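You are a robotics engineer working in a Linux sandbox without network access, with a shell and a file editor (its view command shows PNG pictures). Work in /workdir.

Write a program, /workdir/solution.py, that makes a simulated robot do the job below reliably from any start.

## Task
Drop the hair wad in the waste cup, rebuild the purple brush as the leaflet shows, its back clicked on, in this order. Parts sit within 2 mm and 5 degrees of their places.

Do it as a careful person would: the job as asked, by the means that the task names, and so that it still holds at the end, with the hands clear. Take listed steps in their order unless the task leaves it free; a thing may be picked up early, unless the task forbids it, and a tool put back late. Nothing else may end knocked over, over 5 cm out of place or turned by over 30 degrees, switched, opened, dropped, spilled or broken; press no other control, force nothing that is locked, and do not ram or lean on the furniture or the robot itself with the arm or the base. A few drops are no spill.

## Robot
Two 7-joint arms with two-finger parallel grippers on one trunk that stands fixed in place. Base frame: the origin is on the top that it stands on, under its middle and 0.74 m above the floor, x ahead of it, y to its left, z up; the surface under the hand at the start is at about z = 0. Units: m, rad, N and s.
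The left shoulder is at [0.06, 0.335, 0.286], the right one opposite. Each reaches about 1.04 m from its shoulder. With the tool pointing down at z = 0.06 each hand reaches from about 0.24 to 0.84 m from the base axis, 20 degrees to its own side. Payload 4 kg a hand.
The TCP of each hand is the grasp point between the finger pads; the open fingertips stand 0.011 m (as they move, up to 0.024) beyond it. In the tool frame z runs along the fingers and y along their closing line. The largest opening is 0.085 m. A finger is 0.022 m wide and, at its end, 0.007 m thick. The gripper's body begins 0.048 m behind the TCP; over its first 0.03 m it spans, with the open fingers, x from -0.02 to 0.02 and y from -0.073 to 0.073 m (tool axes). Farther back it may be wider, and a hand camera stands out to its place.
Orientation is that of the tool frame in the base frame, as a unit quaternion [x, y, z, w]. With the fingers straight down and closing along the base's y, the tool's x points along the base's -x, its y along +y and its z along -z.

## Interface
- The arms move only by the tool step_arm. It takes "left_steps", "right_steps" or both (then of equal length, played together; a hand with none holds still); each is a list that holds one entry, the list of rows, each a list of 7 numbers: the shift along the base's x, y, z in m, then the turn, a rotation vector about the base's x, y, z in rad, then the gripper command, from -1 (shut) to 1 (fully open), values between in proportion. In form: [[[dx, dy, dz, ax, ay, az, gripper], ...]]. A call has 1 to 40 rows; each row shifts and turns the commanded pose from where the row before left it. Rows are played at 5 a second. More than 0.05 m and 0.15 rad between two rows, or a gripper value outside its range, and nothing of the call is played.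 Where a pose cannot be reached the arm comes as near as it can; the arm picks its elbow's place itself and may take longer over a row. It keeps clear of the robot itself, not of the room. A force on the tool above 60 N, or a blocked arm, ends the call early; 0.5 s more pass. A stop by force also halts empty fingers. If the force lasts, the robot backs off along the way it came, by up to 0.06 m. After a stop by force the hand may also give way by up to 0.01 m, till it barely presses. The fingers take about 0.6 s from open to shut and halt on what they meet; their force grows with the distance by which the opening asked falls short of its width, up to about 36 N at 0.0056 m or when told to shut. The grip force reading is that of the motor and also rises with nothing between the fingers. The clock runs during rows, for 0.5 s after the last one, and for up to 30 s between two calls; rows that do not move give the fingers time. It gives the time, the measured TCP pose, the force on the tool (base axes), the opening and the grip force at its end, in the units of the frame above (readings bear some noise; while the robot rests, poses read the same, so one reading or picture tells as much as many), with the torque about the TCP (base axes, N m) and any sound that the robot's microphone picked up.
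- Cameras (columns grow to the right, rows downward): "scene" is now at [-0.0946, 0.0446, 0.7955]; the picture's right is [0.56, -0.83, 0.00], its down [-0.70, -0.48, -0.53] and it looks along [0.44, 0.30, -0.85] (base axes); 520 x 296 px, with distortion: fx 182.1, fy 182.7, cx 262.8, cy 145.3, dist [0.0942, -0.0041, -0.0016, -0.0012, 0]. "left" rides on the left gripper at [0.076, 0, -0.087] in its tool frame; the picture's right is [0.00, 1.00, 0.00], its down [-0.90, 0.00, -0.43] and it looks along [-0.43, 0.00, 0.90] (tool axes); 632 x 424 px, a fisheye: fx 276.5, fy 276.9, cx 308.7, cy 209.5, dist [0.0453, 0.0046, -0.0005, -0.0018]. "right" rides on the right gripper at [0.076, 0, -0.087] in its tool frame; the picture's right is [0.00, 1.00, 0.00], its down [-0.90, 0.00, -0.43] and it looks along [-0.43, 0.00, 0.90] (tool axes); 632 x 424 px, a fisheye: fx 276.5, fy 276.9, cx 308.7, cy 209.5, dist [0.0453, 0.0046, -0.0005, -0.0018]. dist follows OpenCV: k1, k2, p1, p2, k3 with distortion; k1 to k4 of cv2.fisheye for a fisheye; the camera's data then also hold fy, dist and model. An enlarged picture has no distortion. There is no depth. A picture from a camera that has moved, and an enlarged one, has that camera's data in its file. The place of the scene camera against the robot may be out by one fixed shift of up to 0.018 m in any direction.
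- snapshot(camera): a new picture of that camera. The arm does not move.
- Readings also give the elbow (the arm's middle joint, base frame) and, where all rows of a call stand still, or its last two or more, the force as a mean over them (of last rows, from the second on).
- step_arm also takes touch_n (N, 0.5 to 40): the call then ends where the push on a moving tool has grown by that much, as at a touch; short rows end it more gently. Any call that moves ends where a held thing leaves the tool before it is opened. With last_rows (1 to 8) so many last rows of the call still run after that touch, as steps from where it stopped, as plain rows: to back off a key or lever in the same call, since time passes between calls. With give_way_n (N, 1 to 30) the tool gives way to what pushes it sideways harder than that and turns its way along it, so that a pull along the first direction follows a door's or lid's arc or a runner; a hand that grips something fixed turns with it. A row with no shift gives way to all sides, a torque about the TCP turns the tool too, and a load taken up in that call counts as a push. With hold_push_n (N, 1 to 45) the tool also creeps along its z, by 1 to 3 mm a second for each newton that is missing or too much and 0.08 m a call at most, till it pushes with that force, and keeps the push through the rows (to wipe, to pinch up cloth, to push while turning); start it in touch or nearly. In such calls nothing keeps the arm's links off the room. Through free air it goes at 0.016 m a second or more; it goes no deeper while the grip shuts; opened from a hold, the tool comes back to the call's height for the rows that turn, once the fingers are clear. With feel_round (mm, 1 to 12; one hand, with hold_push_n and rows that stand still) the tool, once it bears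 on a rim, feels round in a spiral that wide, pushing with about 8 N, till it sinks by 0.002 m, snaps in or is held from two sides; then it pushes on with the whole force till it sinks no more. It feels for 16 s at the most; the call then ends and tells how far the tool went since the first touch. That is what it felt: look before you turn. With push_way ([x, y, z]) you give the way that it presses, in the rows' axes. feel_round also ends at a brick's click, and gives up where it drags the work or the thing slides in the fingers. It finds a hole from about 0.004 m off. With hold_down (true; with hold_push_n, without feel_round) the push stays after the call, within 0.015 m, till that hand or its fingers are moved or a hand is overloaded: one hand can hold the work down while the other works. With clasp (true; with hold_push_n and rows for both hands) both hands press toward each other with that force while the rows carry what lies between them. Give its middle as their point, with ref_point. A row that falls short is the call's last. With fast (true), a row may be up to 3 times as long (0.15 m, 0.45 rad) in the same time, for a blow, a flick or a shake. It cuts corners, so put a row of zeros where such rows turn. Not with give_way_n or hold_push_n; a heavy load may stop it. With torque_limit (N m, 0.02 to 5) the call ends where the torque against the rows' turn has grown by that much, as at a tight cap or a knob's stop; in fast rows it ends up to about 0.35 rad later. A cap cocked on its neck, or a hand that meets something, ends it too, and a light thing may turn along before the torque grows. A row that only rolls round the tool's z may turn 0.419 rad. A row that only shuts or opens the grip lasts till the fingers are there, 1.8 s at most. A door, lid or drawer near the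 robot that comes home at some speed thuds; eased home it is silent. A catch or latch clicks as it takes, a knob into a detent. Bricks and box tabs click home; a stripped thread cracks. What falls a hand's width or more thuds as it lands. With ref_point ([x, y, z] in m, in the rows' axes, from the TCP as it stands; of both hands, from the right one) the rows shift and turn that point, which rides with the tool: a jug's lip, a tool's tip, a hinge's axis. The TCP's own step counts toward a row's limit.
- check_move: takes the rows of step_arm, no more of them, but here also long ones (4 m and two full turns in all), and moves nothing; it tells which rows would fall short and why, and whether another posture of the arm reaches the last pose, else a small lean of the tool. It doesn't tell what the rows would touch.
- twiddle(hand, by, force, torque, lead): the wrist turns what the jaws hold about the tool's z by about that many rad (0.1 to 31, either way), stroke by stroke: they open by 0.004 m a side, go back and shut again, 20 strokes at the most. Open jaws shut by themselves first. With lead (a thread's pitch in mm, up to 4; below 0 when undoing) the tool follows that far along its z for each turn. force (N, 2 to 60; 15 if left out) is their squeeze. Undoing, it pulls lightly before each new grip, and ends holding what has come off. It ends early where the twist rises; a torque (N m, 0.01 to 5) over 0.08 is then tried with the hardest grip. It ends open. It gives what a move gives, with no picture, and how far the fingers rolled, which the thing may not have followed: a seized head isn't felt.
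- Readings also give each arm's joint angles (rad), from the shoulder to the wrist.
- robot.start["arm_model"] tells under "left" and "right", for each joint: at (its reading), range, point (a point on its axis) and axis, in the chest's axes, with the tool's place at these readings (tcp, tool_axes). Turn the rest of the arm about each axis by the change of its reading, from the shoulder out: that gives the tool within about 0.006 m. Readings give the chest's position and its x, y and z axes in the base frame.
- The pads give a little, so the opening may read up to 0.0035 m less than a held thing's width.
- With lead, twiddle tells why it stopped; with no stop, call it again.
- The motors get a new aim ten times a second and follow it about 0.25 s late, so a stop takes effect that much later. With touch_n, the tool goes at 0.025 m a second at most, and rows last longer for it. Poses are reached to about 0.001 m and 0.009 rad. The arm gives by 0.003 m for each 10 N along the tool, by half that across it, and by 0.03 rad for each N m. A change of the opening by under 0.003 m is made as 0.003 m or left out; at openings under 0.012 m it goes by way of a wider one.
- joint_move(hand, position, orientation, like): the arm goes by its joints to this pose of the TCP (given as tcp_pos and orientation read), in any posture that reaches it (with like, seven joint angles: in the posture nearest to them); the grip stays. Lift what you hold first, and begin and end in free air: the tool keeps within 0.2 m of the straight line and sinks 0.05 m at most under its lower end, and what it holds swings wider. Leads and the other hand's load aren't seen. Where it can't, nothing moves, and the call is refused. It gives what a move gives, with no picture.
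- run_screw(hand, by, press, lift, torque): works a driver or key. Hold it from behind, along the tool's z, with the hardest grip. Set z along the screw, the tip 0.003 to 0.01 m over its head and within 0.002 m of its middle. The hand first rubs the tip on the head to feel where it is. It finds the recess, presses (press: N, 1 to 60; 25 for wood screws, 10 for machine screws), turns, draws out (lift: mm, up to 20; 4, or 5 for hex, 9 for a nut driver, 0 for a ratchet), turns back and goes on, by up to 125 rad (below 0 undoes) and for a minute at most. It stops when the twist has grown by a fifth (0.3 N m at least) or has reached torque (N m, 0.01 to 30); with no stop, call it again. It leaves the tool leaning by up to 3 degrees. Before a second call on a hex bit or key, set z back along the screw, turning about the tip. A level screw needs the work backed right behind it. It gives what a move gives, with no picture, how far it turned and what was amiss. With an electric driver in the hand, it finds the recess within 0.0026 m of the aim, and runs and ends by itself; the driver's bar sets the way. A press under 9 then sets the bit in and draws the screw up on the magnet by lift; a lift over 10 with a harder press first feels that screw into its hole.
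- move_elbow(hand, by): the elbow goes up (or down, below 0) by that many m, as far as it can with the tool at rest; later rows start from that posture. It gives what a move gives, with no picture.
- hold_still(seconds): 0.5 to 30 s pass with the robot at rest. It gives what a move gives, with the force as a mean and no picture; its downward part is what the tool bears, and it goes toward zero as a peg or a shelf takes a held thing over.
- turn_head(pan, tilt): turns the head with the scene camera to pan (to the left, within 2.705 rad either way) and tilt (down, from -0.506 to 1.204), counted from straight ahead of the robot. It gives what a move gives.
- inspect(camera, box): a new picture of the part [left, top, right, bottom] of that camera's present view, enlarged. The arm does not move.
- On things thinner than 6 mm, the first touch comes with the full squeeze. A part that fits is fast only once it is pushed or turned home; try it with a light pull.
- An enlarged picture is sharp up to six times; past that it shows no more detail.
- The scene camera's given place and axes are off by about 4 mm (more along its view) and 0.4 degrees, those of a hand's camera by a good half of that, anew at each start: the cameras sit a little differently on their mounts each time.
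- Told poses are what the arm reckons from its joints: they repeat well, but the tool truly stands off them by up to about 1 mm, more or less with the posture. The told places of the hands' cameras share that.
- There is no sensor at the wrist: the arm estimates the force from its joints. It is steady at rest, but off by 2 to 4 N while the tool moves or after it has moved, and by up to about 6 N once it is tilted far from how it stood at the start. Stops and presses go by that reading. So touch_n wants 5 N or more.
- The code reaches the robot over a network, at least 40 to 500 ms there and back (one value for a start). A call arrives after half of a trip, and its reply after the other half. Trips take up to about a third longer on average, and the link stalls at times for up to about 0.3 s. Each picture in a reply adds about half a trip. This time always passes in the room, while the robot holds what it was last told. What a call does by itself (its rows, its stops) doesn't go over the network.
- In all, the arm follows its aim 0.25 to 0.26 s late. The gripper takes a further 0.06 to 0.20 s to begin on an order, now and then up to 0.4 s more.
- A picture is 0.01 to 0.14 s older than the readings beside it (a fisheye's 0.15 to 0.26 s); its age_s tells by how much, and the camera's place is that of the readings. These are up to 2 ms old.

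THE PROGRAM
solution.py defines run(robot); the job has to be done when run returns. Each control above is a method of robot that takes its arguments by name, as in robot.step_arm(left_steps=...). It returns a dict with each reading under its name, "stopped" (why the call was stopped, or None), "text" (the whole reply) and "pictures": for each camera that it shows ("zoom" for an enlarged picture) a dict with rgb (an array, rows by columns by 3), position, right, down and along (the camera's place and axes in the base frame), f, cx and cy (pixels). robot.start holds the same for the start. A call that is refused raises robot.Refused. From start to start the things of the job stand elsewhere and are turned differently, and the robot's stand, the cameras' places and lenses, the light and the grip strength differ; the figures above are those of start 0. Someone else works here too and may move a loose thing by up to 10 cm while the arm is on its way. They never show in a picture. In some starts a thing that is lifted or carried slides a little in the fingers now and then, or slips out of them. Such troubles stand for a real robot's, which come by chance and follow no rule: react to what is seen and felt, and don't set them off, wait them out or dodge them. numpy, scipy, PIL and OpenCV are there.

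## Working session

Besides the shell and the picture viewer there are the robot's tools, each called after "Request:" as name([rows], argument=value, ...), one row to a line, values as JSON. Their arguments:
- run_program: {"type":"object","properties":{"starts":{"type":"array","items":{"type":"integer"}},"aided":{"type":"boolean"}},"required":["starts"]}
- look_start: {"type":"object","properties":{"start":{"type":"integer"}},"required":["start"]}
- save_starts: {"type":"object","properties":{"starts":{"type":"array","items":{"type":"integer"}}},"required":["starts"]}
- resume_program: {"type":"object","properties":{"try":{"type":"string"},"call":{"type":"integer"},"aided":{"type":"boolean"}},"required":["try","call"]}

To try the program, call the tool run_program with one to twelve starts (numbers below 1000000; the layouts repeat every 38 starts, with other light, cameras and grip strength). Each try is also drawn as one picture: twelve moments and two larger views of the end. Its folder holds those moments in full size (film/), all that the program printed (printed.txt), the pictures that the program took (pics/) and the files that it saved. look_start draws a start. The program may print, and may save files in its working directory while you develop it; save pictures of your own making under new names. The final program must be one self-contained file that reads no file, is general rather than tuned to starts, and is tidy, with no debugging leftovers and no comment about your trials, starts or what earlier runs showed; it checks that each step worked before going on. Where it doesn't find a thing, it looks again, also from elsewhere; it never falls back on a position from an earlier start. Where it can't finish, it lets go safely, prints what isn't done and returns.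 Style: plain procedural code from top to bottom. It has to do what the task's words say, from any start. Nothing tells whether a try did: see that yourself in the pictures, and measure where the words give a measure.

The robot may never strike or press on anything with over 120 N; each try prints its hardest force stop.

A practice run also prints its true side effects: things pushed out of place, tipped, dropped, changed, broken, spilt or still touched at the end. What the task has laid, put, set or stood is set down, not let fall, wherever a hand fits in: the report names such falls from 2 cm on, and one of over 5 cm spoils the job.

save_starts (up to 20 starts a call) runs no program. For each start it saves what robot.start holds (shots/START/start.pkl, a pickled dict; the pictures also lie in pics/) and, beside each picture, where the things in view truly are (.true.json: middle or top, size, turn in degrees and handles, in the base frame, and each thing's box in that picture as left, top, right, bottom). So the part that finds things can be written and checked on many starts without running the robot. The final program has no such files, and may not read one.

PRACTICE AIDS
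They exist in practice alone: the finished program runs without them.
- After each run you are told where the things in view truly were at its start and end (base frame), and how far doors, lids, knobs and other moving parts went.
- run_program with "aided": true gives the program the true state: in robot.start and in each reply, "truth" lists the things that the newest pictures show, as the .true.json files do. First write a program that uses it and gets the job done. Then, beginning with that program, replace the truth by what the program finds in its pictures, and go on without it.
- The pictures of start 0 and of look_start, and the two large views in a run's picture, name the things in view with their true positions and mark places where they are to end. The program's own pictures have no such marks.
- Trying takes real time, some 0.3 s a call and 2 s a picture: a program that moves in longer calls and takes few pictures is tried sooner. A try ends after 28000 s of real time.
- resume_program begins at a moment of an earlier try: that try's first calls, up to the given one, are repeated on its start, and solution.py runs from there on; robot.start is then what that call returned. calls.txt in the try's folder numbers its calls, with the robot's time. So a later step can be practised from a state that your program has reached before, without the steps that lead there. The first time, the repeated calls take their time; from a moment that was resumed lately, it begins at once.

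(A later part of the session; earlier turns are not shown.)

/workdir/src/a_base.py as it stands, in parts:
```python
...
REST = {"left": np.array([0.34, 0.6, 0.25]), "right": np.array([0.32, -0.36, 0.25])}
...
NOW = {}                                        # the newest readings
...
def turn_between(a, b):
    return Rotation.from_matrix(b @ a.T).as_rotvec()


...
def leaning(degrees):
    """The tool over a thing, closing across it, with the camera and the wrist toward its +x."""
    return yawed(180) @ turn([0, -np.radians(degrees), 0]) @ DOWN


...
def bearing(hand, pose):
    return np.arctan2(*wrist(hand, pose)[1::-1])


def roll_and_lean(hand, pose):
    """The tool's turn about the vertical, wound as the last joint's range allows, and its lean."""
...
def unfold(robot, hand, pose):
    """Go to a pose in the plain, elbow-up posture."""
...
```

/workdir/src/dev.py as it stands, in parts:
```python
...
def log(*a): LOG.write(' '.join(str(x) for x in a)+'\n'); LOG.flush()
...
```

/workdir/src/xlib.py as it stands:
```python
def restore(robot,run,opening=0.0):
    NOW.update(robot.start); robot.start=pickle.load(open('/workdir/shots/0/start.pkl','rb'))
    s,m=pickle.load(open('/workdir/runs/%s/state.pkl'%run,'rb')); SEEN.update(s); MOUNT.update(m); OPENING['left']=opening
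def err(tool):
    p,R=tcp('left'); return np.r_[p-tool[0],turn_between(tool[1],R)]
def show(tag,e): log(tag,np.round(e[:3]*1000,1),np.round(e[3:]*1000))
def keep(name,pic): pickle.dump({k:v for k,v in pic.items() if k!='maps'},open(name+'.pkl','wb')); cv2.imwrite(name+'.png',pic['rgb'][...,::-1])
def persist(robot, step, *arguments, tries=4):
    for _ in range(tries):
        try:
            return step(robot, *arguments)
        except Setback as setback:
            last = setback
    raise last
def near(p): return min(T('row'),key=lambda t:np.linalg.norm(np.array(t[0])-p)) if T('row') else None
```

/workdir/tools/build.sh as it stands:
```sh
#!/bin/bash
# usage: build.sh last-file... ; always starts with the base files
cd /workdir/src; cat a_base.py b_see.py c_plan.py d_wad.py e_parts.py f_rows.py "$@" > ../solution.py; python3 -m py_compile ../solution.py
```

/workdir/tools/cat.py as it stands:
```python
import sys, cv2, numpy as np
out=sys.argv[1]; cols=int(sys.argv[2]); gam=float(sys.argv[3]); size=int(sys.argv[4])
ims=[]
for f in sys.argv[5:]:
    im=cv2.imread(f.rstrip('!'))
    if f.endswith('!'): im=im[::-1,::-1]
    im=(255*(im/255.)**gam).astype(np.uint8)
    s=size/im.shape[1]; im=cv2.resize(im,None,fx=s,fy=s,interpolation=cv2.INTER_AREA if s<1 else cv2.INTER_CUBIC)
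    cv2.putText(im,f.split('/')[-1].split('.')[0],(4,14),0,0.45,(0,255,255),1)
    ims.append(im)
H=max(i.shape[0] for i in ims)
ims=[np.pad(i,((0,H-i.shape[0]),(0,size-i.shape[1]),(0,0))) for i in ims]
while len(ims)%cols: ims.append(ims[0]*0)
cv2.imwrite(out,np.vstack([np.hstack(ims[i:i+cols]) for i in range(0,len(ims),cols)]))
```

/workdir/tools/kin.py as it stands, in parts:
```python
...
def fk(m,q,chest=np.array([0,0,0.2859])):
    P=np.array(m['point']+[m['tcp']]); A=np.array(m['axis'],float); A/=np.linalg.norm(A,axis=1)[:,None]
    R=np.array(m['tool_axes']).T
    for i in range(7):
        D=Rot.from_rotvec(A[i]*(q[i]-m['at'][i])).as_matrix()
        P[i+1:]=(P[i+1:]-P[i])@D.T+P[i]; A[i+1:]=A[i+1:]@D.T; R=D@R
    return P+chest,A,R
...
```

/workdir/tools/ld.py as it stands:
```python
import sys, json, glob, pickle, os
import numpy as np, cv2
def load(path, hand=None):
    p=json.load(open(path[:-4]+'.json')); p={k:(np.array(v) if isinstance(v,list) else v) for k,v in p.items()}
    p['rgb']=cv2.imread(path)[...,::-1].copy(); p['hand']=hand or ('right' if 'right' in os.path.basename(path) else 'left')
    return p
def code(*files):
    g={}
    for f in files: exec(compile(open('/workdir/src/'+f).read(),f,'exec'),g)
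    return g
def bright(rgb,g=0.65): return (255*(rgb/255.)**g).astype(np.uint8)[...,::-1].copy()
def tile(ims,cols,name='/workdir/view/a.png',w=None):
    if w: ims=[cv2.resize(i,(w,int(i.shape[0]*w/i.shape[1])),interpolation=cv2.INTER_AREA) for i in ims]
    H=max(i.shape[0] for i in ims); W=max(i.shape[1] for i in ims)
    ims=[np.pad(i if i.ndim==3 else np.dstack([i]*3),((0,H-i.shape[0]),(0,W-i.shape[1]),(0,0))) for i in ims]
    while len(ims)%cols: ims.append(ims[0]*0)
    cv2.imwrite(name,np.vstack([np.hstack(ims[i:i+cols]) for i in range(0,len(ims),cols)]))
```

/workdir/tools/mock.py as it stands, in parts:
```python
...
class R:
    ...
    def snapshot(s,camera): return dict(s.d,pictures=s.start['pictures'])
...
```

```bash
cd /workdir; ls runs/020_start2 runs/020_start2/film; cat runs/020_start2/log.txt; cat runs/020_start2/calls.txt | head; cat runs/020_start2/printed.txt | head -20; python3 -c "
import pickle,numpy as np
for s in range(38):
    d=pickle.load(open(f'shots/{s}/start.pkl','rb'))
    print(s,np.round(d['left_tcp_pos'],2),np.round(d['left_joint angles'],1),np.round(d['right_tcp_pos'],2),np.round(d['right_joint angles'],1))
"
```

```text
runs/020_start2:
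calls.txt
film
film.png
log.txt
pics
printed.txt
solution.py
state.pkl

runs/020_start2/film:
00_0s.png
01_12s.png
02_12s.png
03_17s.png
04_17s.png
05_23s.png
06_23s.png
07_29s.png
08_29s.png
09_35s.png
10_35s.png
11_35s.png
  #1 stop m was blocked (forearm on something outsid [0.3867, 0.5396, 0.3883] 0.3771
#6 t18 search frame [294.0 521.0 40.0] y89.0 t0.0 s0.81 T[([0.295, 0.455, 0.043], -90.0, 0)]
#18 t35 fit frame [295.0 520.3 40.0] y90.0 t0.0 share 0.95 [ 1.1 -2.1 -0.8  0.5 -1.6 -3.5] T[([0.295, 0.455, 0.043], -90.0, 0)]
wall {'joint_move': 12, 'step_arm': 24, 'snapshot': 2, 'inspect': 9} cpu 2
1 2.5 s joint_move
2 11.7 s joint_move
3 16.4 s step_arm
4 17.2 s step_arm
5 18.0 s step_arm
6 18.2 s snapshot
7 22.1 s step_arm
8 22.9 s step_arm
9 23.0 s inspect
10 26.6 s step_arm
0 [0.37 0.51 0.34] [-0.   0.1  0.6  1.7 -0.1  1.4 -2.5] [0.37 0.04 0.26] [0.9 0.5 0.  1.4 0.  1.3 2.3]
1 [0.38 0.48 0.38] [-0.1  0.1  0.4  1.5 -0.   1.5 -2.7] [0.37 0.03 0.26] [ 0.8  0.4 -0.   1.4  0.   1.3  2.3]
2 [0.39 0.54 0.39] [-0.1  0.2  0.6  1.4 -0.1  1.6 -2.5] [0.38 0.   0.39] [ 0.8  0.3  0.   1.2 -0.   1.6  2.3]
3 [0.17 0.66 0.35] [-1.   0.1  0.3  1.6 -0.   1.4 -1.9] [0.45 0.08 0.26] [ 0.8  0.7  0.   1.1 -0.   1.4  2.3]
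4 [0.45 0.64 0.31] [-0.4  0.5  0.4  1.3 -0.2  1.4 -2.3] [0.38 0.02 0.31] [ 0.8  0.4  0.   1.4 -0.   1.4  2.3]
5 [0.32 0.44 0.39] [-0.6 -0.1 -0.2  1.7 -0.   1.6 -2.7] [0.45 0.09 0.26] [ 0.8  0.7  0.   1.  -0.   1.4  2.3]
6 [0.42 0.47 0.26] [ 0.4  0.3  1.   1.8 -0.3  1.2 -2.5] [0.37 0.04 0.33] [ 0.9  0.4  0.   1.2 -0.   1.5  2.3]
7 [0.43 0.65 0.31] [-0.6  0.4  0.2  1.3 -0.1  1.4 -2.3] [0.45 0.08 0.26] [ 0.8  0.7  0.   1.  -0.   1.4  2.3]
8 [0.38 0.5  0.32] [-0.1  0.1  0.5  1.7 -0.1  1.4 -2.6] [0.37 0.06 0.26] [ 0.9  0.5  0.   1.4 -0.   1.3  2.3]
9 [0.35 0.42 0.35] [-0.3 -0.   0.   1.7  0.   1.4 -2.8] [0.37 0.05 0.32] [ 0.9  0.4  0.1  1.3 -0.   1.4  2.3]
10 [0.36 0.4  0.35] [-0.2  0.  -0.   1.7  0.   1.4 -2.9] [0.37 0.06 0.34] [ 0.9  0.5  0.   1.2 -0.   1.5  2.2]
11 [0.41 0.47 0.28] [ 0.1  0.2  0.6  1.7 -0.1  1.2 -2.6] [0.37 0.03 0.36] [ 0.9  0.4  0.   1.2 -0.   1.6  2.3]
12 [0.33 0.43 0.39] [-0.6 -0.1 -0.2  1.6 -0.   1.6 -2.8] [0.37 0.05 0.32] [ 0.9  0.4  0.1  1.2 -0.   1.4  2.3]
13 [0.39 0.5  0.31] [-0.   0.1  0.5  1.7 -0.1  1.3 -2.6] [0.38 0.02 0.26] [ 0.8  0.4 -0.   1.5  0.   1.3  2.3]
14 [0.4  0.46 0.29] [ 0.   0.2  0.4  1.8 -0.1  1.3 -2.7] [0.45 0.08 0.26] [ 0.8  0.7  0.1  1.1 -0.   1.4  2.4]
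15 [0.5  0.54 0.3 ] [-0.   0.5  0.7  1.3 -0.3  1.4 -2.4] [0.37 0.04 0.31] [ 0.9  0.4  0.1  1.3 -0.   1.4  2.3]
16 [0.4  0.48 0.29] [-0.   0.2  0.5  1.7 -0.1  1.2 -2.6] [0.38 0.03 0.32] [ 0.9  0.4  0.   1.3 -0.   1.4  2.3]
17 [0.4  0.48 0.33] [-0.1  0.2  0.4  1.6 -0.1  1.4 -2.6] [0.45 0.09 0.26] [ 0.8  0.7 -0.   1.   0.   1.4  2.3]
18 [0.36 0.41 0.35] [-0.2 -0.   0.   1.7  0.   1.4 -2.9] [0.38 0.01 0.35] [ 0.8  0.4  0.   1.3 -0.   1.5  2.3]
19 [0.44 0.61 0.31] [-0.3  0.4  0.5  1.4 -0.2  1.4 -2.3] [0.37 0.05 0.26] [ 0.9  0.5  0.   1.4 -0.   1.3  2.3]
20 [0.31 0.34 0.39] [ 1.5 -0.5  0.9  1.7  0.4  1.7  2.6] [0.37 0.06 0.26] [ 0.9  0.5  0.   1.4 -0.   1.3  2.3]
21 [0.37 0.39 0.34] [ 1.9 -0.8  1.1  1.7  0.7  1.8  2.3] [0.37 0.05 0.26] [ 0.9  0.5  0.   1.4 -0.   1.3  2.3]
22 [0.37 0.54 0.39] [-0.2  0.1  0.5  1.4 -0.1  1.6 -2.5] [0.37 0.07 0.29] [ 0.9  0.5  0.   1.3 -0.   1.4  2.2]
23 [0.37 0.53 0.32] [-0.2  0.1  0.5  1.7 -0.1  1.4 -2.5] [0.37 0.03 0.32] [ 0.9  0.4  0.   1.3 -0.   1.4  2.3]
24 [0.43 0.47 0.26] [ 0.2  0.3  0.7  1.7 -0.2  1.2 -2.6] [0.37 0.06 0.3 ] [ 0.9  0.5  0.   1.3 -0.   1.4  2.3]
25 [0.46 0.62 0.31] [-0.4  0.5  0.4  1.3 -0.2  1.4 -2.4] [0.38 0.01 0.3 ] [ 0.8  0.4  0.   1.4 -0.   1.3  2.3]
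26 [0.43 0.62 0.3 ] [-0.4  0.4  0.4  1.4 -0.1  1.4 -2.3] [0.38 0.   0.34] [ 0.9  0.3  0.1  1.3 -0.   1.5  2.4]
27 [0.4  0.49 0.32] [ 0.3  0.2  0.9  1.7 -0.2  1.3 -2.5] [0.38 0.03 0.34] [ 0.9  0.4  0.   1.3 -0.   1.5  2.3]
28 [0.41 0.44 0.33] [ 0.1  0.1  0.5  1.7 -0.1  1.4 -2.7] [0.38 0.01 0.29] [ 0.8  0.4 -0.   1.4  0.   1.3  2.3]
29 [0.37 0.55 0.33] [-0.3  0.2  0.4  1.6 -0.1  1.4 -2.4] [0.45 0.08 0.33] [ 0.8  0.7  0.   0.9 -0.   1.6  2.3]
30 [0.43 0.5  0.3 ] [-0.   0.3  0.6  1.6 -0.1  1.3 -2.5] [0.37 0.04 0.3 ] [ 0.9  0.4  0.1  1.3 -0.   1.4  2.3]
31 [0.48 0.53 0.32] [-0.   0.4  0.7  1.4 -0.3  1.4 -2.4] [0.38 0.02 0.29] [ 0.8  0.4 -0.   1.4  0.   1.3  2.3]
32 [0.39 0.52 0.33] [-0.1  0.2  0.5  1.6 -0.1  1.4 -2.5] [0.38 0.01 0.32] [ 0.8  0.4 -0.   1.4  0.   1.4  2.3]
33 [0.4  0.6  0.32] [-0.6  0.3  0.2  1.5 -0.1  1.4 -2.4] [0.37 0.07 0.33] [ 0.9  0.5  0.   1.2 -0.   1.5  2.2]
34 [0.39 0.43 0.3 ] [ 0.1  0.1  0.5  1.8 -0.1  1.3 -2.8] [0.38 0.01 0.29] [0.8 0.4 0.  1.4 0.  1.3 2.3]
35 [0.36 0.41 0.35] [ 1.8 -0.8  1.1  1.7  0.7  1.8  2.4] [0.45 0.08 0.32] [ 0.8  0.6  0.   0.9 -0.   1.6  2.4]
36 [0.33 0.43 0.39] [-0.6 -0.1 -0.2  1.6 -0.   1.6 -2.8] [ 0.38 -0.    0.3 ] [ 0.8  0.4 -0.   1.4  0.   1.4  2.3]
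37 [0.48 0.58 0.3 ] [-0.2  0.5  0.6  1.3 -0.3  1.4 -2.4] [0.37 0.07 0.32] [ 1.   0.5  0.1  1.2 -0.   1.5  2.2]
```

```bash
cd /workdir; python3 tools/cat.py view/a.png 2 1.0 700 runs/020_start2/film/00_0s.png runs/020_start2/film/01_12s.png shots/2/pics/*scene.png shots/2/pics/*right.png; ls shots/2/pics; python3 - <<'E'
import pickle
d=pickle.load(open('shots/2/start.pkl','rb')); print(d['text'][:1500]); print(d['right_elbow'])
E
```

```text
000_left.json
000_left.png
000_left.true.json
000_right.json
000_right.png
000_right.true.json
000_scene.json
000_scene.png
000_scene.true.json
clock: 0.0
left_tcp_pos: [0.3868, 0.5395, 0.3882]
left_orientation: [0.0, 1.0, 0.0, 0.0]
left_force: [0.0, 0.0, 0.0]
left_ft_torque: [0.0, 0.0, 0.0]
left_gripper_width: 0.0851
left_grasp_force: 0.1
left_joint angles: [-0.126, 0.183, 0.564, 1.417, -0.098, 1.569, -2.457]
left_elbow: [0.139, 0.3458, 0.699]
right_tcp_pos: [0.3766, 0.0006, 0.3901]
right_orientation: [0.0, 1.0, 0.0, 0.0]
right_force: [0.0, 0.0, 0.0]
right_ft_torque: [0.0, 0.0, 0.0]
right_gripper_width: 0.0851
right_grasp_force: 0.1
right_joint angles: [0.815, 0.349, 0.016, 1.164, -0.005, 1.628, 2.342]
right_elbow: [0.163, -0.2292, 0.6808]
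chest position: [0.0, 0.0002, 0.2859]
chest axes: [[1.0, -0.0004, 0.0], [0.0004, 1.0, 0.0], [0.0, 0.0, 1.0]]
head pan, tilt: [0.538, 0.955]
[0.163, -0.2292, 0.6808]
```

View /workdir/view/a.png

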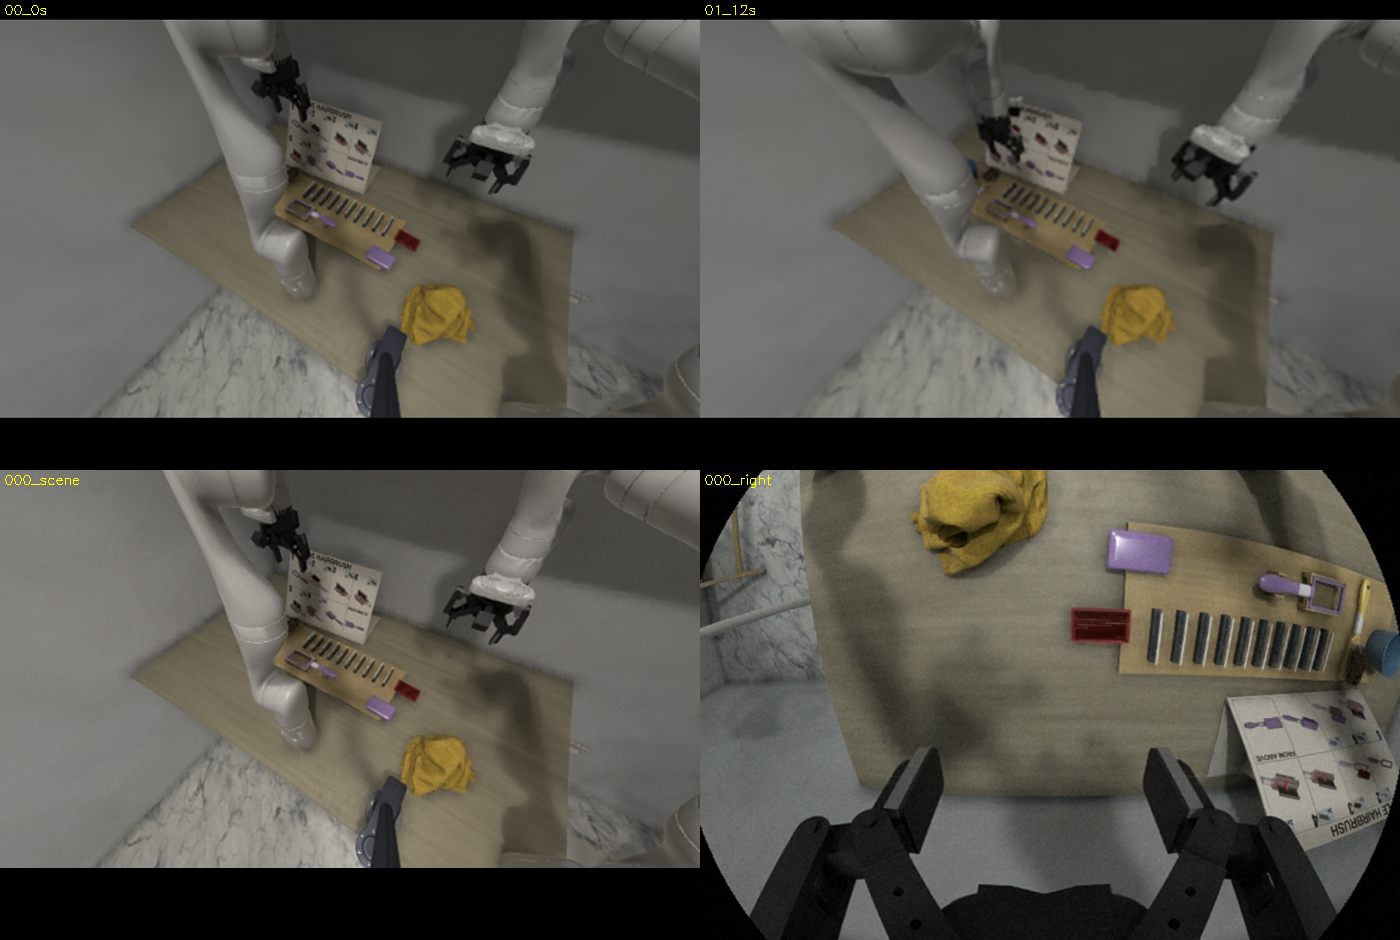

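```bash
cd /workdir; python3 - <<'E'
import json,glob
from collections import Counter
c=Counter()
for s in range(38):
    names=set()
    for f in glob.glob(f'shots/{s}/pics/*.true.json'):
        d=json.load(open(f))
        things=d if isinstance(d,list) else d.get('things',d)
        for t in things:
            names.add(t['name'])
            if 'lamp' in t['name']: print(s,t)
    c.update(names)
print(c)
E
python3 tools/cat.py view/a.png 1 1.0 1400 runs/020_start2/film.png
```

```text
Counter({'pin row': 38, 'red brush cushion': 38, 'waste cup': 38, 'purple brush back': 38, 'hair wad': 38, 'hairbrush': 19, 'brush leaflet': 18, 'purple brush handle': 17, 'brush board': 9, 'yellow t-shirt': 5})
```

View /workdir/view/a.png

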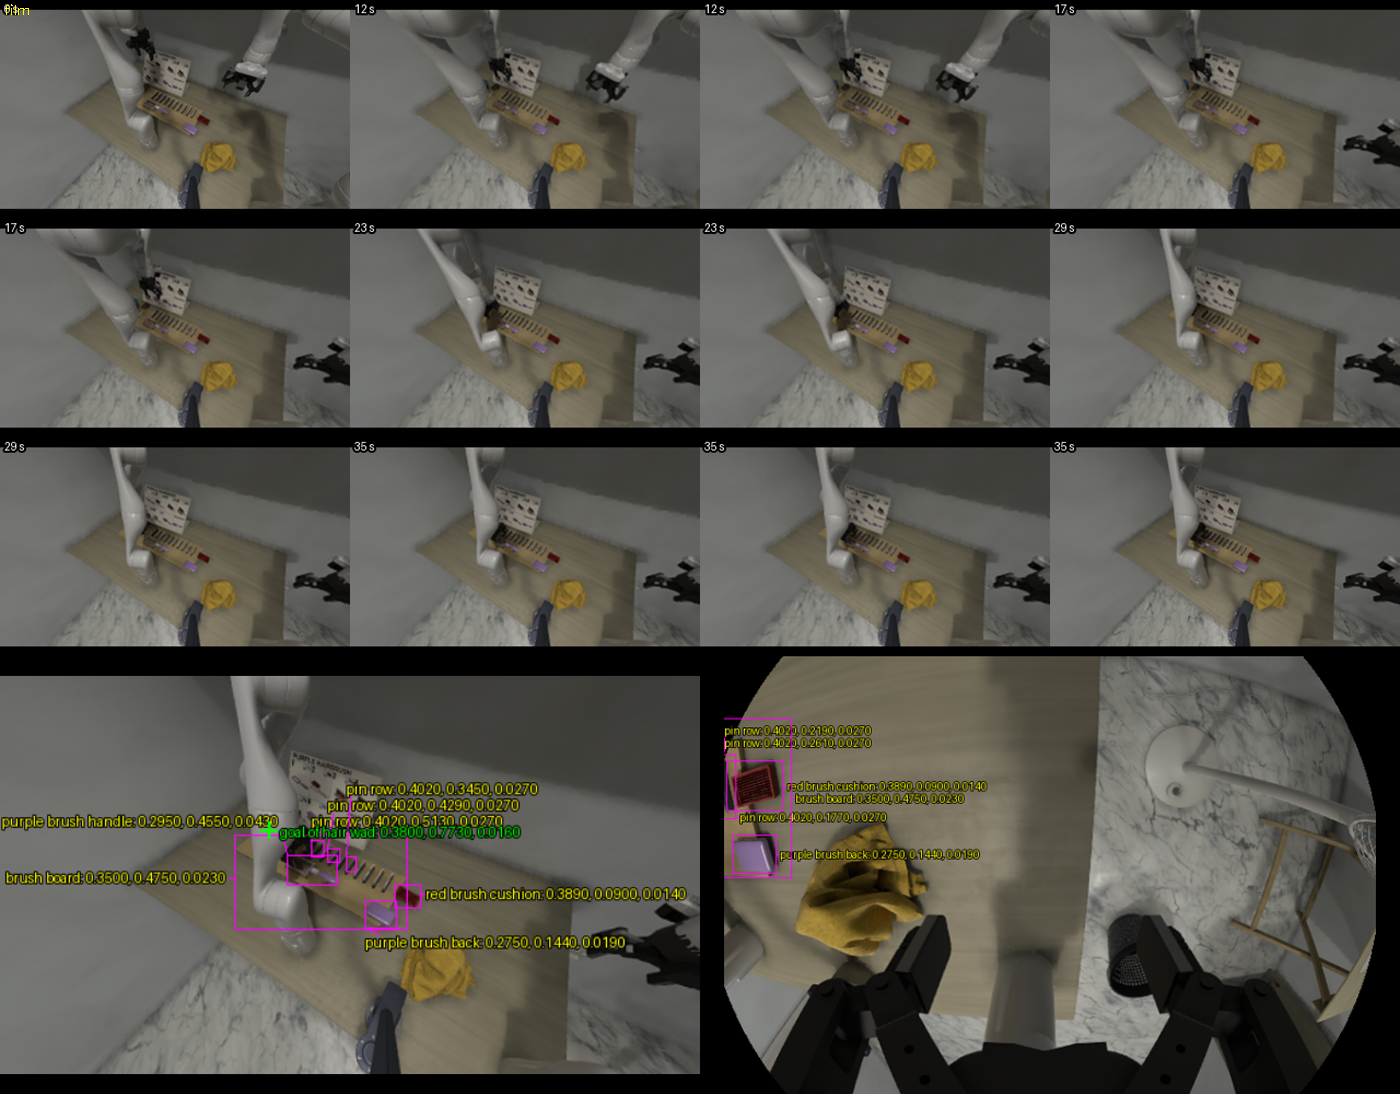

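```bash
cd /workdir; cat > src/x7.py <<'E'
def run(robot):
    NOW.update(robot.start)
    for i,(pan,tilt) in enumerate([(0,0),(-0.8,0.0),(0.8,0.0)]):
        robot.turn_head(pan=pan,tilt=tilt); keep('head%d'%i,robot.snapshot(camera='scene')['pictures']['scene'])
    unfold(robot,'right',(REST['right'],leaning(0)))
    log(NOW['text'])
    keep('head3',robot.snapshot(camera='scene')['pictures']['scene'])
E
tools/build.sh xlib.py x7.py dev.py
```

```text
(no output)
```

Request:
run_program(starts=[2], aided=true)

```text
start 2: the program ran to its end; ended at 9 s after 8 calls; force stops 0; side effects: none; picture: runs/021_start2/film.png
truly, at the start (base frame, m): hair wad middle [0.423, 0.665, 0.051], turned 0.0 degrees; waste cup top [0.38, 0.773, 0.016], turned -90.0 degrees; red brush cushion middle [0.389, 0.09, 0.014], turned 91.0 degrees; pin row middle [0.402, 0.555, 0.027], turned 0.0 degrees; pin row middle [0.402, 0.513, 0.027], turned 0.0 degrees; pin row middle [0.402, 0.471, 0.027], turned 0.0 degrees; pin row middle [0.402, 0.429, 0.027], turned 0.0 degrees; pin row middle [0.402, 0.387, 0.027], turned 0.0 degrees; pin row middle [0.402, 0.345, 0.027], turned 0.0 degrees; pin row middle [0.402, 0.303, 0.027], turned 0.0 degrees; pin row middle [0.402, 0.261, 0.027], turned 0.0 degrees; pin row middle [0.402, 0.219, 0.027], turned 0.0 degrees; pin row middle [0.402, 0.177, 0.027], turned 0.0 degrees; purple brush back middle [0.275, 0.144, 0.019], turned -92.0 degrees; brush leaflet middle [0.598, 0.564, 0.133], turned -87.0 degrees; purple brush handle middle [0.295, 0.455, 0.043], turned -90.0 degrees
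truly, at the end (base frame, m): hair wad middle [0.423, 0.665, 0.051], turned 0.0 degrees; waste cup top [0.38, 0.773, 0.016], turned -90.0 degrees; red brush cushion middle [0.389, 0.09, 0.014], turned 91.0 degrees; pin row middle [0.402, 0.555, 0.027], turned 0.0 degrees; pin row middle [0.402, 0.513, 0.027], turned 0.0 degrees; pin row middle [0.402, 0.471, 0.027], turned 0.0 degrees; pin row middle [0.402, 0.429, 0.027], turned 0.0 degrees; pin row middle [0.402, 0.387, 0.027], turned 0.0 degrees; pin row middle [0.402, 0.345, 0.027], turned 0.0 degrees; pin row middle [0.402, 0.303, 0.027], turned 0.0 degrees; pin row middle [0.402, 0.261, 0.027], turned 0.0 degrees; pin row middle [0.402, 0.219, 0.027], turned 0.0 degrees; pin row middle [0.402, 0.177, 0.027], turned 0.0 degrees; purple brush back middle [0.275, 0.144, 0.019], turned -92.0 degrees; comb set box middle [0.51, -0.095, 0.713], turned -90.0 degrees; brown carton right bottom flap middle [0.505, 0.675, 0.705], turned to -0.0 degrees (shut 90.0, open 0.0)
truly, parts that move: brown carton right bottom flap turns from 90 (shut) to 0 (open) degrees: -0 at the start, -0 to -0 on the way, -0 at the end
```

```bash
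cd /workdir; cat runs/021_start2/log.txt | cut -c1-400| head -30; python3 tools/cat.py view/a.png 2 0.8 700 runs/021_start2/head[0-3].png
```

```text
  #7 stop m was blocked (forearm on something outsid [0.3869, 0.5395, 0.3883] 0.3776
clock: 8.8
left_tcp_pos: [0.3869, 0.5395, 0.3883]
left_orientation: [0.001, 1.0, 0.0, 0.0]
left_force: [0.7, 0.3, -0.3]
left_ft_torque: [-0.11, 0.08, 0.0]
left_gripper_width: 0.0851
left_grasp_force: 0.0
left_joint angles: [-0.126, 0.183, 0.564, 1.417, -0.098, 1.569, -2.457]
left_elbow: [0.1391, 0.346, 0.6991]
right_tcp_pos: [0.3898, -0.0483, 0.3776]
right_orientation: [0.212, 0.977, 0.014, -0.012]
right_force: [-0.1, -1.4, 0.9]
right_ft_torque: [0.14, 0.0, 0.03]
right_gripper_width: 0.0851
right_grasp_force: 0.1
right_joint angles: [0.635, 0.283, -0.061, 1.299, -0.019, 1.552, 2.021]
right_elbow: [0.1578, -0.2651, 0.6901]
the right forearm leant on something, up to 58 N
chest position: [0.0, 0.0002, 0.2859]
chest axes: [[1.0, 0.0, 0.0001], [0.0, 1.0, 0.0], [-0.0001, 0.0, 1.0]]
head pan, tilt: [0.799, 0.002]
hardest press of base, trunk or arm so far: 46 N
stops so far: 1
stopped (right hand): the arm was blocked (forearm on something outside); the commanded pose is now the measured one
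wall {'turn_head': 4, 'snapshot': 4, 'joint_move': 2} cpu 1
```

View /workdir/view/a.png

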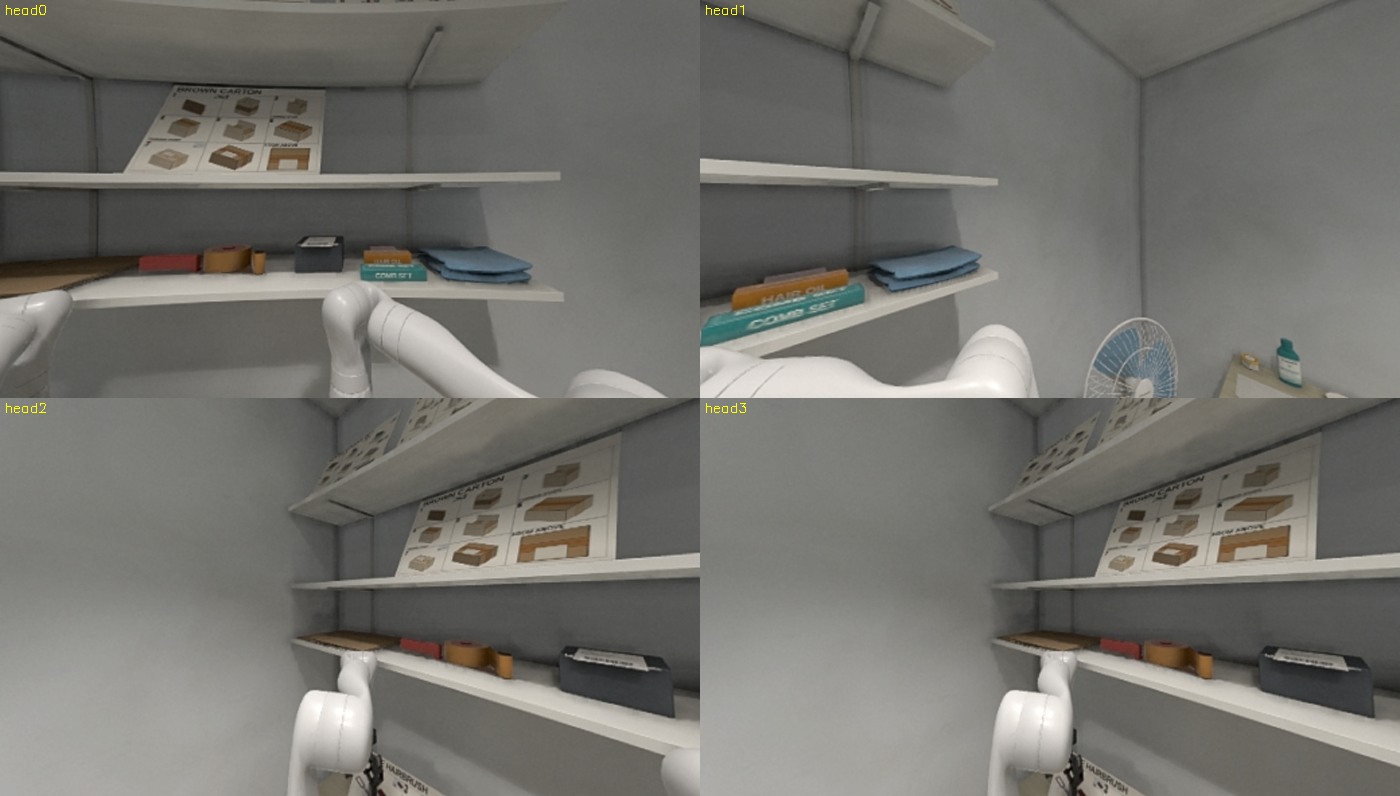

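```bash
cd /workdir; cat tools/kin.py; python3 - <<'E'
import pickle,numpy as np
d=pickle.load(open('/workdir/shots/0/start.pkl','rb'))
for j in d['arm_model']['left']['joints'] if 'joints' in d['arm_model']['left'] else [d['arm_model']['left']]: print(j)
E
```

```text
import numpy as np, pickle
from scipy.spatial.transform import Rotation as Rot
def load(s): return pickle.load(open(f'/workdir/shots/{s}/start.pkl','rb'))
def fk(m,q,chest=np.array([0,0,0.2859])):
    P=np.array(m['point']+[m['tcp']]); A=np.array(m['axis'],float); A/=np.linalg.norm(A,axis=1)[:,None]
    R=np.array(m['tool_axes']).T
    for i in range(7):
        D=Rot.from_rotvec(A[i]*(q[i]-m['at'][i])).as_matrix()
        P[i+1:]=(P[i+1:]-P[i])@D.T+P[i]; A[i+1:]=A[i+1:]@D.T; R=D@R
    return P+chest,A,R
if __name__=='__main__':
    d=load(0); m=d['arm_model']['left']
    P,A,R=fk(m,[0.152, -0.126, 0.557, 2.367, -0.496, 0.358, -2.306]); print(P[-1],P[3],Rot.from_matrix(R).as_quat())
    P,A,R=fk(m,np.zeros(7)); print(P.round(4),A.round(3),R.round(3))
    for q4 in (2.53,2.5,2.45,2.4,0.035,0.3,0.5):
        P,A,R=fk(m,[0,0,0,q4,0,0,0]); print(q4,np.linalg.norm(P[5]-[0.06,0.33,0.2859]))
    P,A,R=fk(d['arm_model']['right'],np.zeros(7)); print(P.round(4),A.round(3),R.round(3))
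    for s in range(0,38,3):
        d=load(s); print(s,d['left_joint angles'],d['right_joint angles'],d['chest position'],d['arm_model']['left']['point'][0])
{'at': [-0.02025, 0.11222, 0.57474, 1.66208, -0.06196, 1.38544, -2.53753], 'range': [[-3.05433, 3.05433], [-2.19911, 2.19911], [-3.05433, 3.05433], [0.03491, 2.53073], [-3.05433, 3.05433], [-2.04204, 2.04204], [-3.05433, 3.05433]], 'point': [[0.06, 0.33, -0.1283], [0.0599, 0.3354, 0.0], [0.0833, 0.3422, 0.2091], [0.1104, 0.3374, 0.4178], [0.2826, 0.4484, 0.379], [0.3684, 0.5074, 0.3595], [0.3686, 0.5073, 0.192]], 'axis': [[0.0, 0.0, -1.0], [-0.0203, 0.9998, 0.0], [0.1119, 0.0023, 0.9937], [-0.5572, 0.8282, 0.0608], [0.8092, 0.5579, -0.1841], [-0.5676, 0.8233, 0.0], [0.0002, 0.0001, -1.0]], 'slides': [False, False, False, False, False, False, False], 'tcp': [0.3686, 0.5073, 0.05], 'tool_axes': [[-1.0, 0.0005, -0.0002], [0.0005, 1.0, 0.0001], [0.0002, 0.0001, -1.0]]}
```

```bash
cd /workdir; cat > tools/t4.py <<'E'
import sys; sys.path.insert(0,'tools')
from kin import *
from ld import code
g=code('a_base.py')
globals().update(g)
from scipy.optimize import least_squares
def ik(m,pose,q0):
    def f(q):
        P,A,R=fk(m,q); return np.r_[P[-1]-pose[0],0.3*turn_between(R,pose[1]),0.001*(q-q0)]
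    return least_squares(f,q0).x
for s in range(38):
    d=load(s); m=d['arm_model']['left']; q=np.array(d['left_joint angles'])
    p=np.array(d['left_tcp_pos']); R=Rot.from_quat(d['left_orientation']).as_matrix()
    low=np.array([p[0],p[1],0.25])
    q1=q
    for t in np.linspace(0,1,6): q1=ik(m,(p+t*(low-p),R),q1)
    pose=(np.array([0.335,0.47,0.27]),leaning(0))
    spin=np.pi-bearing('left',pose)+roll_and_lean('left',pose)[0]
    q2=ik(m,pose,np.array([-bearing('left',pose),.2,0,1.7,0,1.25,-spin]))
    worst=-1;tz=9;tx=0;tl=0
    for t in np.linspace(0,1,40):
        P,A,Rr=fk(m,q1+t*(q2-q1))
        pts=np.r_[np.linspace(P[3],P[5],20),np.linspace(P[5],P[7],10)]
        worst=max(worst,np.max(np.minimum(pts[:,0]-0.385,pts[:,2]-0.68)+0.05)); tz=min(tz,P[7][2]); tx=max(tx,P[7][0]); tl=max(tl,P[7][1])
    print(s,q1.round(1),'shelf %.3f minz %.2f maxx %.2f maxy %.2f'%(worst,tz,tx,tl)) if s in(0,2,3,5,15,20,21,35,37) or worst>-0.01 else 0
print(q2.round(2))
E
python3 tools/t4.py
```

```text
0 [-0.   0.2  0.6  1.9 -0.1  1.1 -2.5] shelf -0.032 minz 0.25 maxx 0.37 maxy 0.51
2 [-0.1  0.3  0.5  1.8 -0.2  1.1 -2.4] shelf -0.026 minz 0.25 maxx 0.39 maxy 0.54
3 [-1.   0.2  0.3  1.9 -0.1  1.1 -1.8] shelf -0.037 minz 0.25 maxx 0.34 maxy 0.66
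5 [-0.6  0.  -0.2  2.   0.   1.1 -2.7] shelf -0.037 minz 0.25 maxx 0.34 maxy 0.47
15 [-0.   0.5  0.7  1.5 -0.3  1.3 -2.4] shelf -0.005 minz 0.25 maxx 0.50 maxy 0.54
20 [ 1.6 -0.5  1.2  2.1  0.5  1.2  2.5] shelf -0.025 minz 0.25 maxx 0.34 maxy 0.47
21 [ 1.9 -0.9  1.2  2.   0.8  1.6  2.2] shelf -0.019 minz 0.25 maxx 0.37 maxy 0.47
31 [-0.   0.5  0.7  1.5 -0.3  1.3 -2.4] shelf -0.005 minz 0.25 maxx 0.48 maxy 0.53
35 [ 1.8 -0.9  1.2  2.   0.8  1.6  2.3] shelf -0.019 minz 0.25 maxx 0.36 maxy 0.47
37 [-0.2  0.5  0.6  1.4 -0.3  1.3 -2.3] shelf -0.006 minz 0.25 maxx 0.48 maxy 0.58
[-0.48  0.05 -0.    1.94  0.    1.16  0.48]
```

```bash
cd /workdir; cat tools/ld.py; ls runs/018_start1/pics | tail -12; tail -32 runs/018_start1/log.txt | cut -c1-220
```

```text
import sys, json, glob, pickle, os
import numpy as np, cv2
def load(path, hand=None):
    p=json.load(open(path[:-4]+'.json')); p={k:(np.array(v) if isinstance(v,list) else v) for k,v in p.items()}
    p['rgb']=cv2.imread(path)[...,::-1].copy(); p['hand']=hand or ('right' if 'right' in os.path.basename(path) else 'left')
    return p
def code(*files):
    g={}
    for f in files: exec(compile(open('/workdir/src/'+f).read(),f,'exec'),g)
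    return g
def bright(rgb,g=0.65): return (255*(rgb/255.)**g).astype(np.uint8)[...,::-1].copy()
def tile(ims,cols,name='/workdir/view/a.png',w=None):
    if w: ims=[cv2.resize(i,(w,int(i.shape[0]*w/i.shape[1])),interpolation=cv2.INTER_AREA) for i in ims]
    H=max(i.shape[0] for i in ims); W=max(i.shape[1] for i in ims)
    ims=[np.pad(i if i.ndim==3 else np.dstack([i]*3),((0,H-i.shape[0]),(0,W-i.shape[1]),(0,0))) for i in ims]
    while len(ims)%cols: ims.append(ims[0]*0)
    cv2.imwrite(name,np.vstack([np.hstack(ims[i:i+cols]) for i in range(0,len(ims),cols)]))
352_zoom.json
352_zoom.png
355_left.json
355_left.png
357_zoom.json
357_zoom.png
367_zoom.json
367_zoom.png
391_zoom.json
391_zoom.png
399_zoom.json
399_zoom.png
  placed True [300.2 420.1  47.6] ([0.301, 0.422, 0.032], 90.0, 0) [([0.295, 0.421, 0.04], 90.0, 0)]
row 7 0.5 [399.3 162.1 42.4] y-1.8 t0.0
#262 t402 close_on left [404.7 161.5 60.6] y-1.5 t167.9 w0.004
  inhand [304.8 419.4  71.6] ([0.305, 0.419, 0.072], 89.0, 2)
  placed True [304.5 420.   47.6] ([0.305, 0.42, 0.032], 89.0, 0) [([0.294, 0.421, 0.04], 89.0, 0)]
row 8 0.54 [398.8 120.1 42.4] y-1.8 t0.0
#281 t428 close_on left [404.1 119.6 60.4] y-1.4 t167.7 w0.004
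  inhand [308.  419.9  71.5] ([0.308, 0.419, 0.072], 89.0, 1)
  placed True [308.8 419.9  47.6] ([0.309, 0.42, 0.032], 89.0, 0) [([0.294, 0.42, 0.04], 89.0, 0)]
row 9 0.65 [398.6 77.7 42.4] y-1.8 t0.0
#300 t454 close_on left [403.3 77.0 60.4] y-1.5 t168.1 w0.004
  inhand [311.9 420.4  72. ] ([0.312, 0.42, 0.072], 89.0, 1)
  placed True [313.  419.8  47.6] ([0.313, 0.419, 0.032], 89.0, 0) [([0.294, 0.42, 0.04], 89.0, 0)]
#314 t473 search back [246.0 56.0 20.0] y58.0 t0.0 s0.92 T[([0.247, 0.056, 0.019], -120.0, 0)]
#316 t474 fit back [246.0 55.1 17.3] y58.4 t1.9 share 1.00  T[([0.247, 0.056, 0.019], -120.0, 0)]
#316 t474 lying [246.0 55.1 20.1] y58.4 t1.9
#320 t481 close_on left [247.3 58.5 37.8] y58.3 t170.2 w0.0584
#325 t488 fit back [219.7 423.6 90.5] y88.4 t0.2 share 0.87  T[([0.22, 0.422, 0.09], -90.0, 2)]
  #329 stop  the row's line, as far along as the tool got [0.2948, 0.4218, 0.073] 0.2511
  #332 stop  the row's line, as far along as the tool got [0.2955, 0.4208, 0.0741] 0.2511
  #334 stop  the row's line, as far along as the tool got [0.2942, 0.4222, 0.0728] 0.2511
  #340 stop  the row's line, as far along as the tool got [0.295, 0.4211, 0.0709] 0.2511
  #343 stop  the row's line, as far along as the tool got [0.2941, 0.4224, 0.0672] 0.2511
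#348 t512 fit back [292.9 422.8 48.0] y88.3 t1.2 share 0.78  T[([0.294, 0.42, 0.048], -90.0, 0)]
None
  #351 stop  the row's line, as far along as the tool got [0.2951, 0.4139, 0.0793] 0.2511
clock: 520.9
left_tcp_pos: [0.2951, 0.4139, 0.0793]
left_ori ['stopped', 'text', 'clock', 'chest position', 'chest axes', 'head pan, tilt', 'truth', 'pictures', 'arm_model', 'heard'] [0.0, -0.3, 1.6] [3.77052434e-04 7.11939668e-05 5.50929936e-04]
False
#356 t525 fit back [292.7 422.0 46.8] y88.4 t1.2 share 0.87  T[([0.294, 0.42, 0.047], -90.0, 0)]
None
```

```bash
cd /workdir; python3 tools/cat.py view/a.png 2 0.8 640 runs/018_start1/pics/{357,367,391,399}_zoom.png
```

```text
(no output)
```

View /workdir/view/a.png

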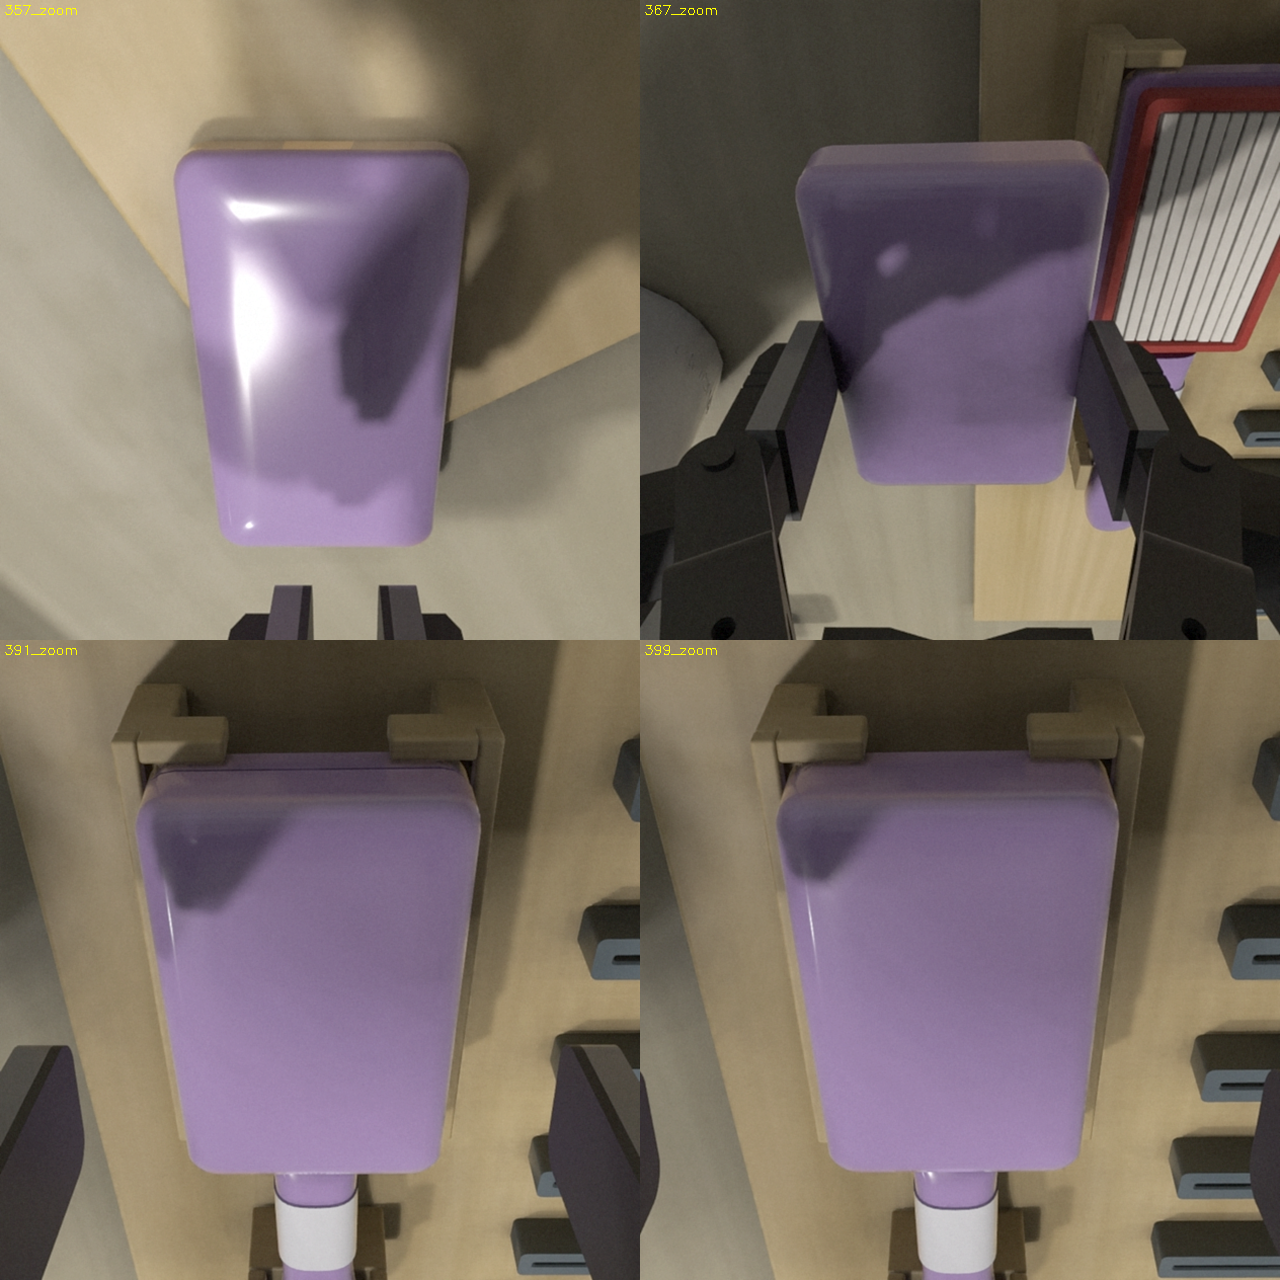

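```bash
cd /workdir; python3 tools/cat.py view/a.png 3 0.8 520 runs/018_start1/{a0,a4,a9,v0,v4,v9}.png
```

```text
(no output)
```

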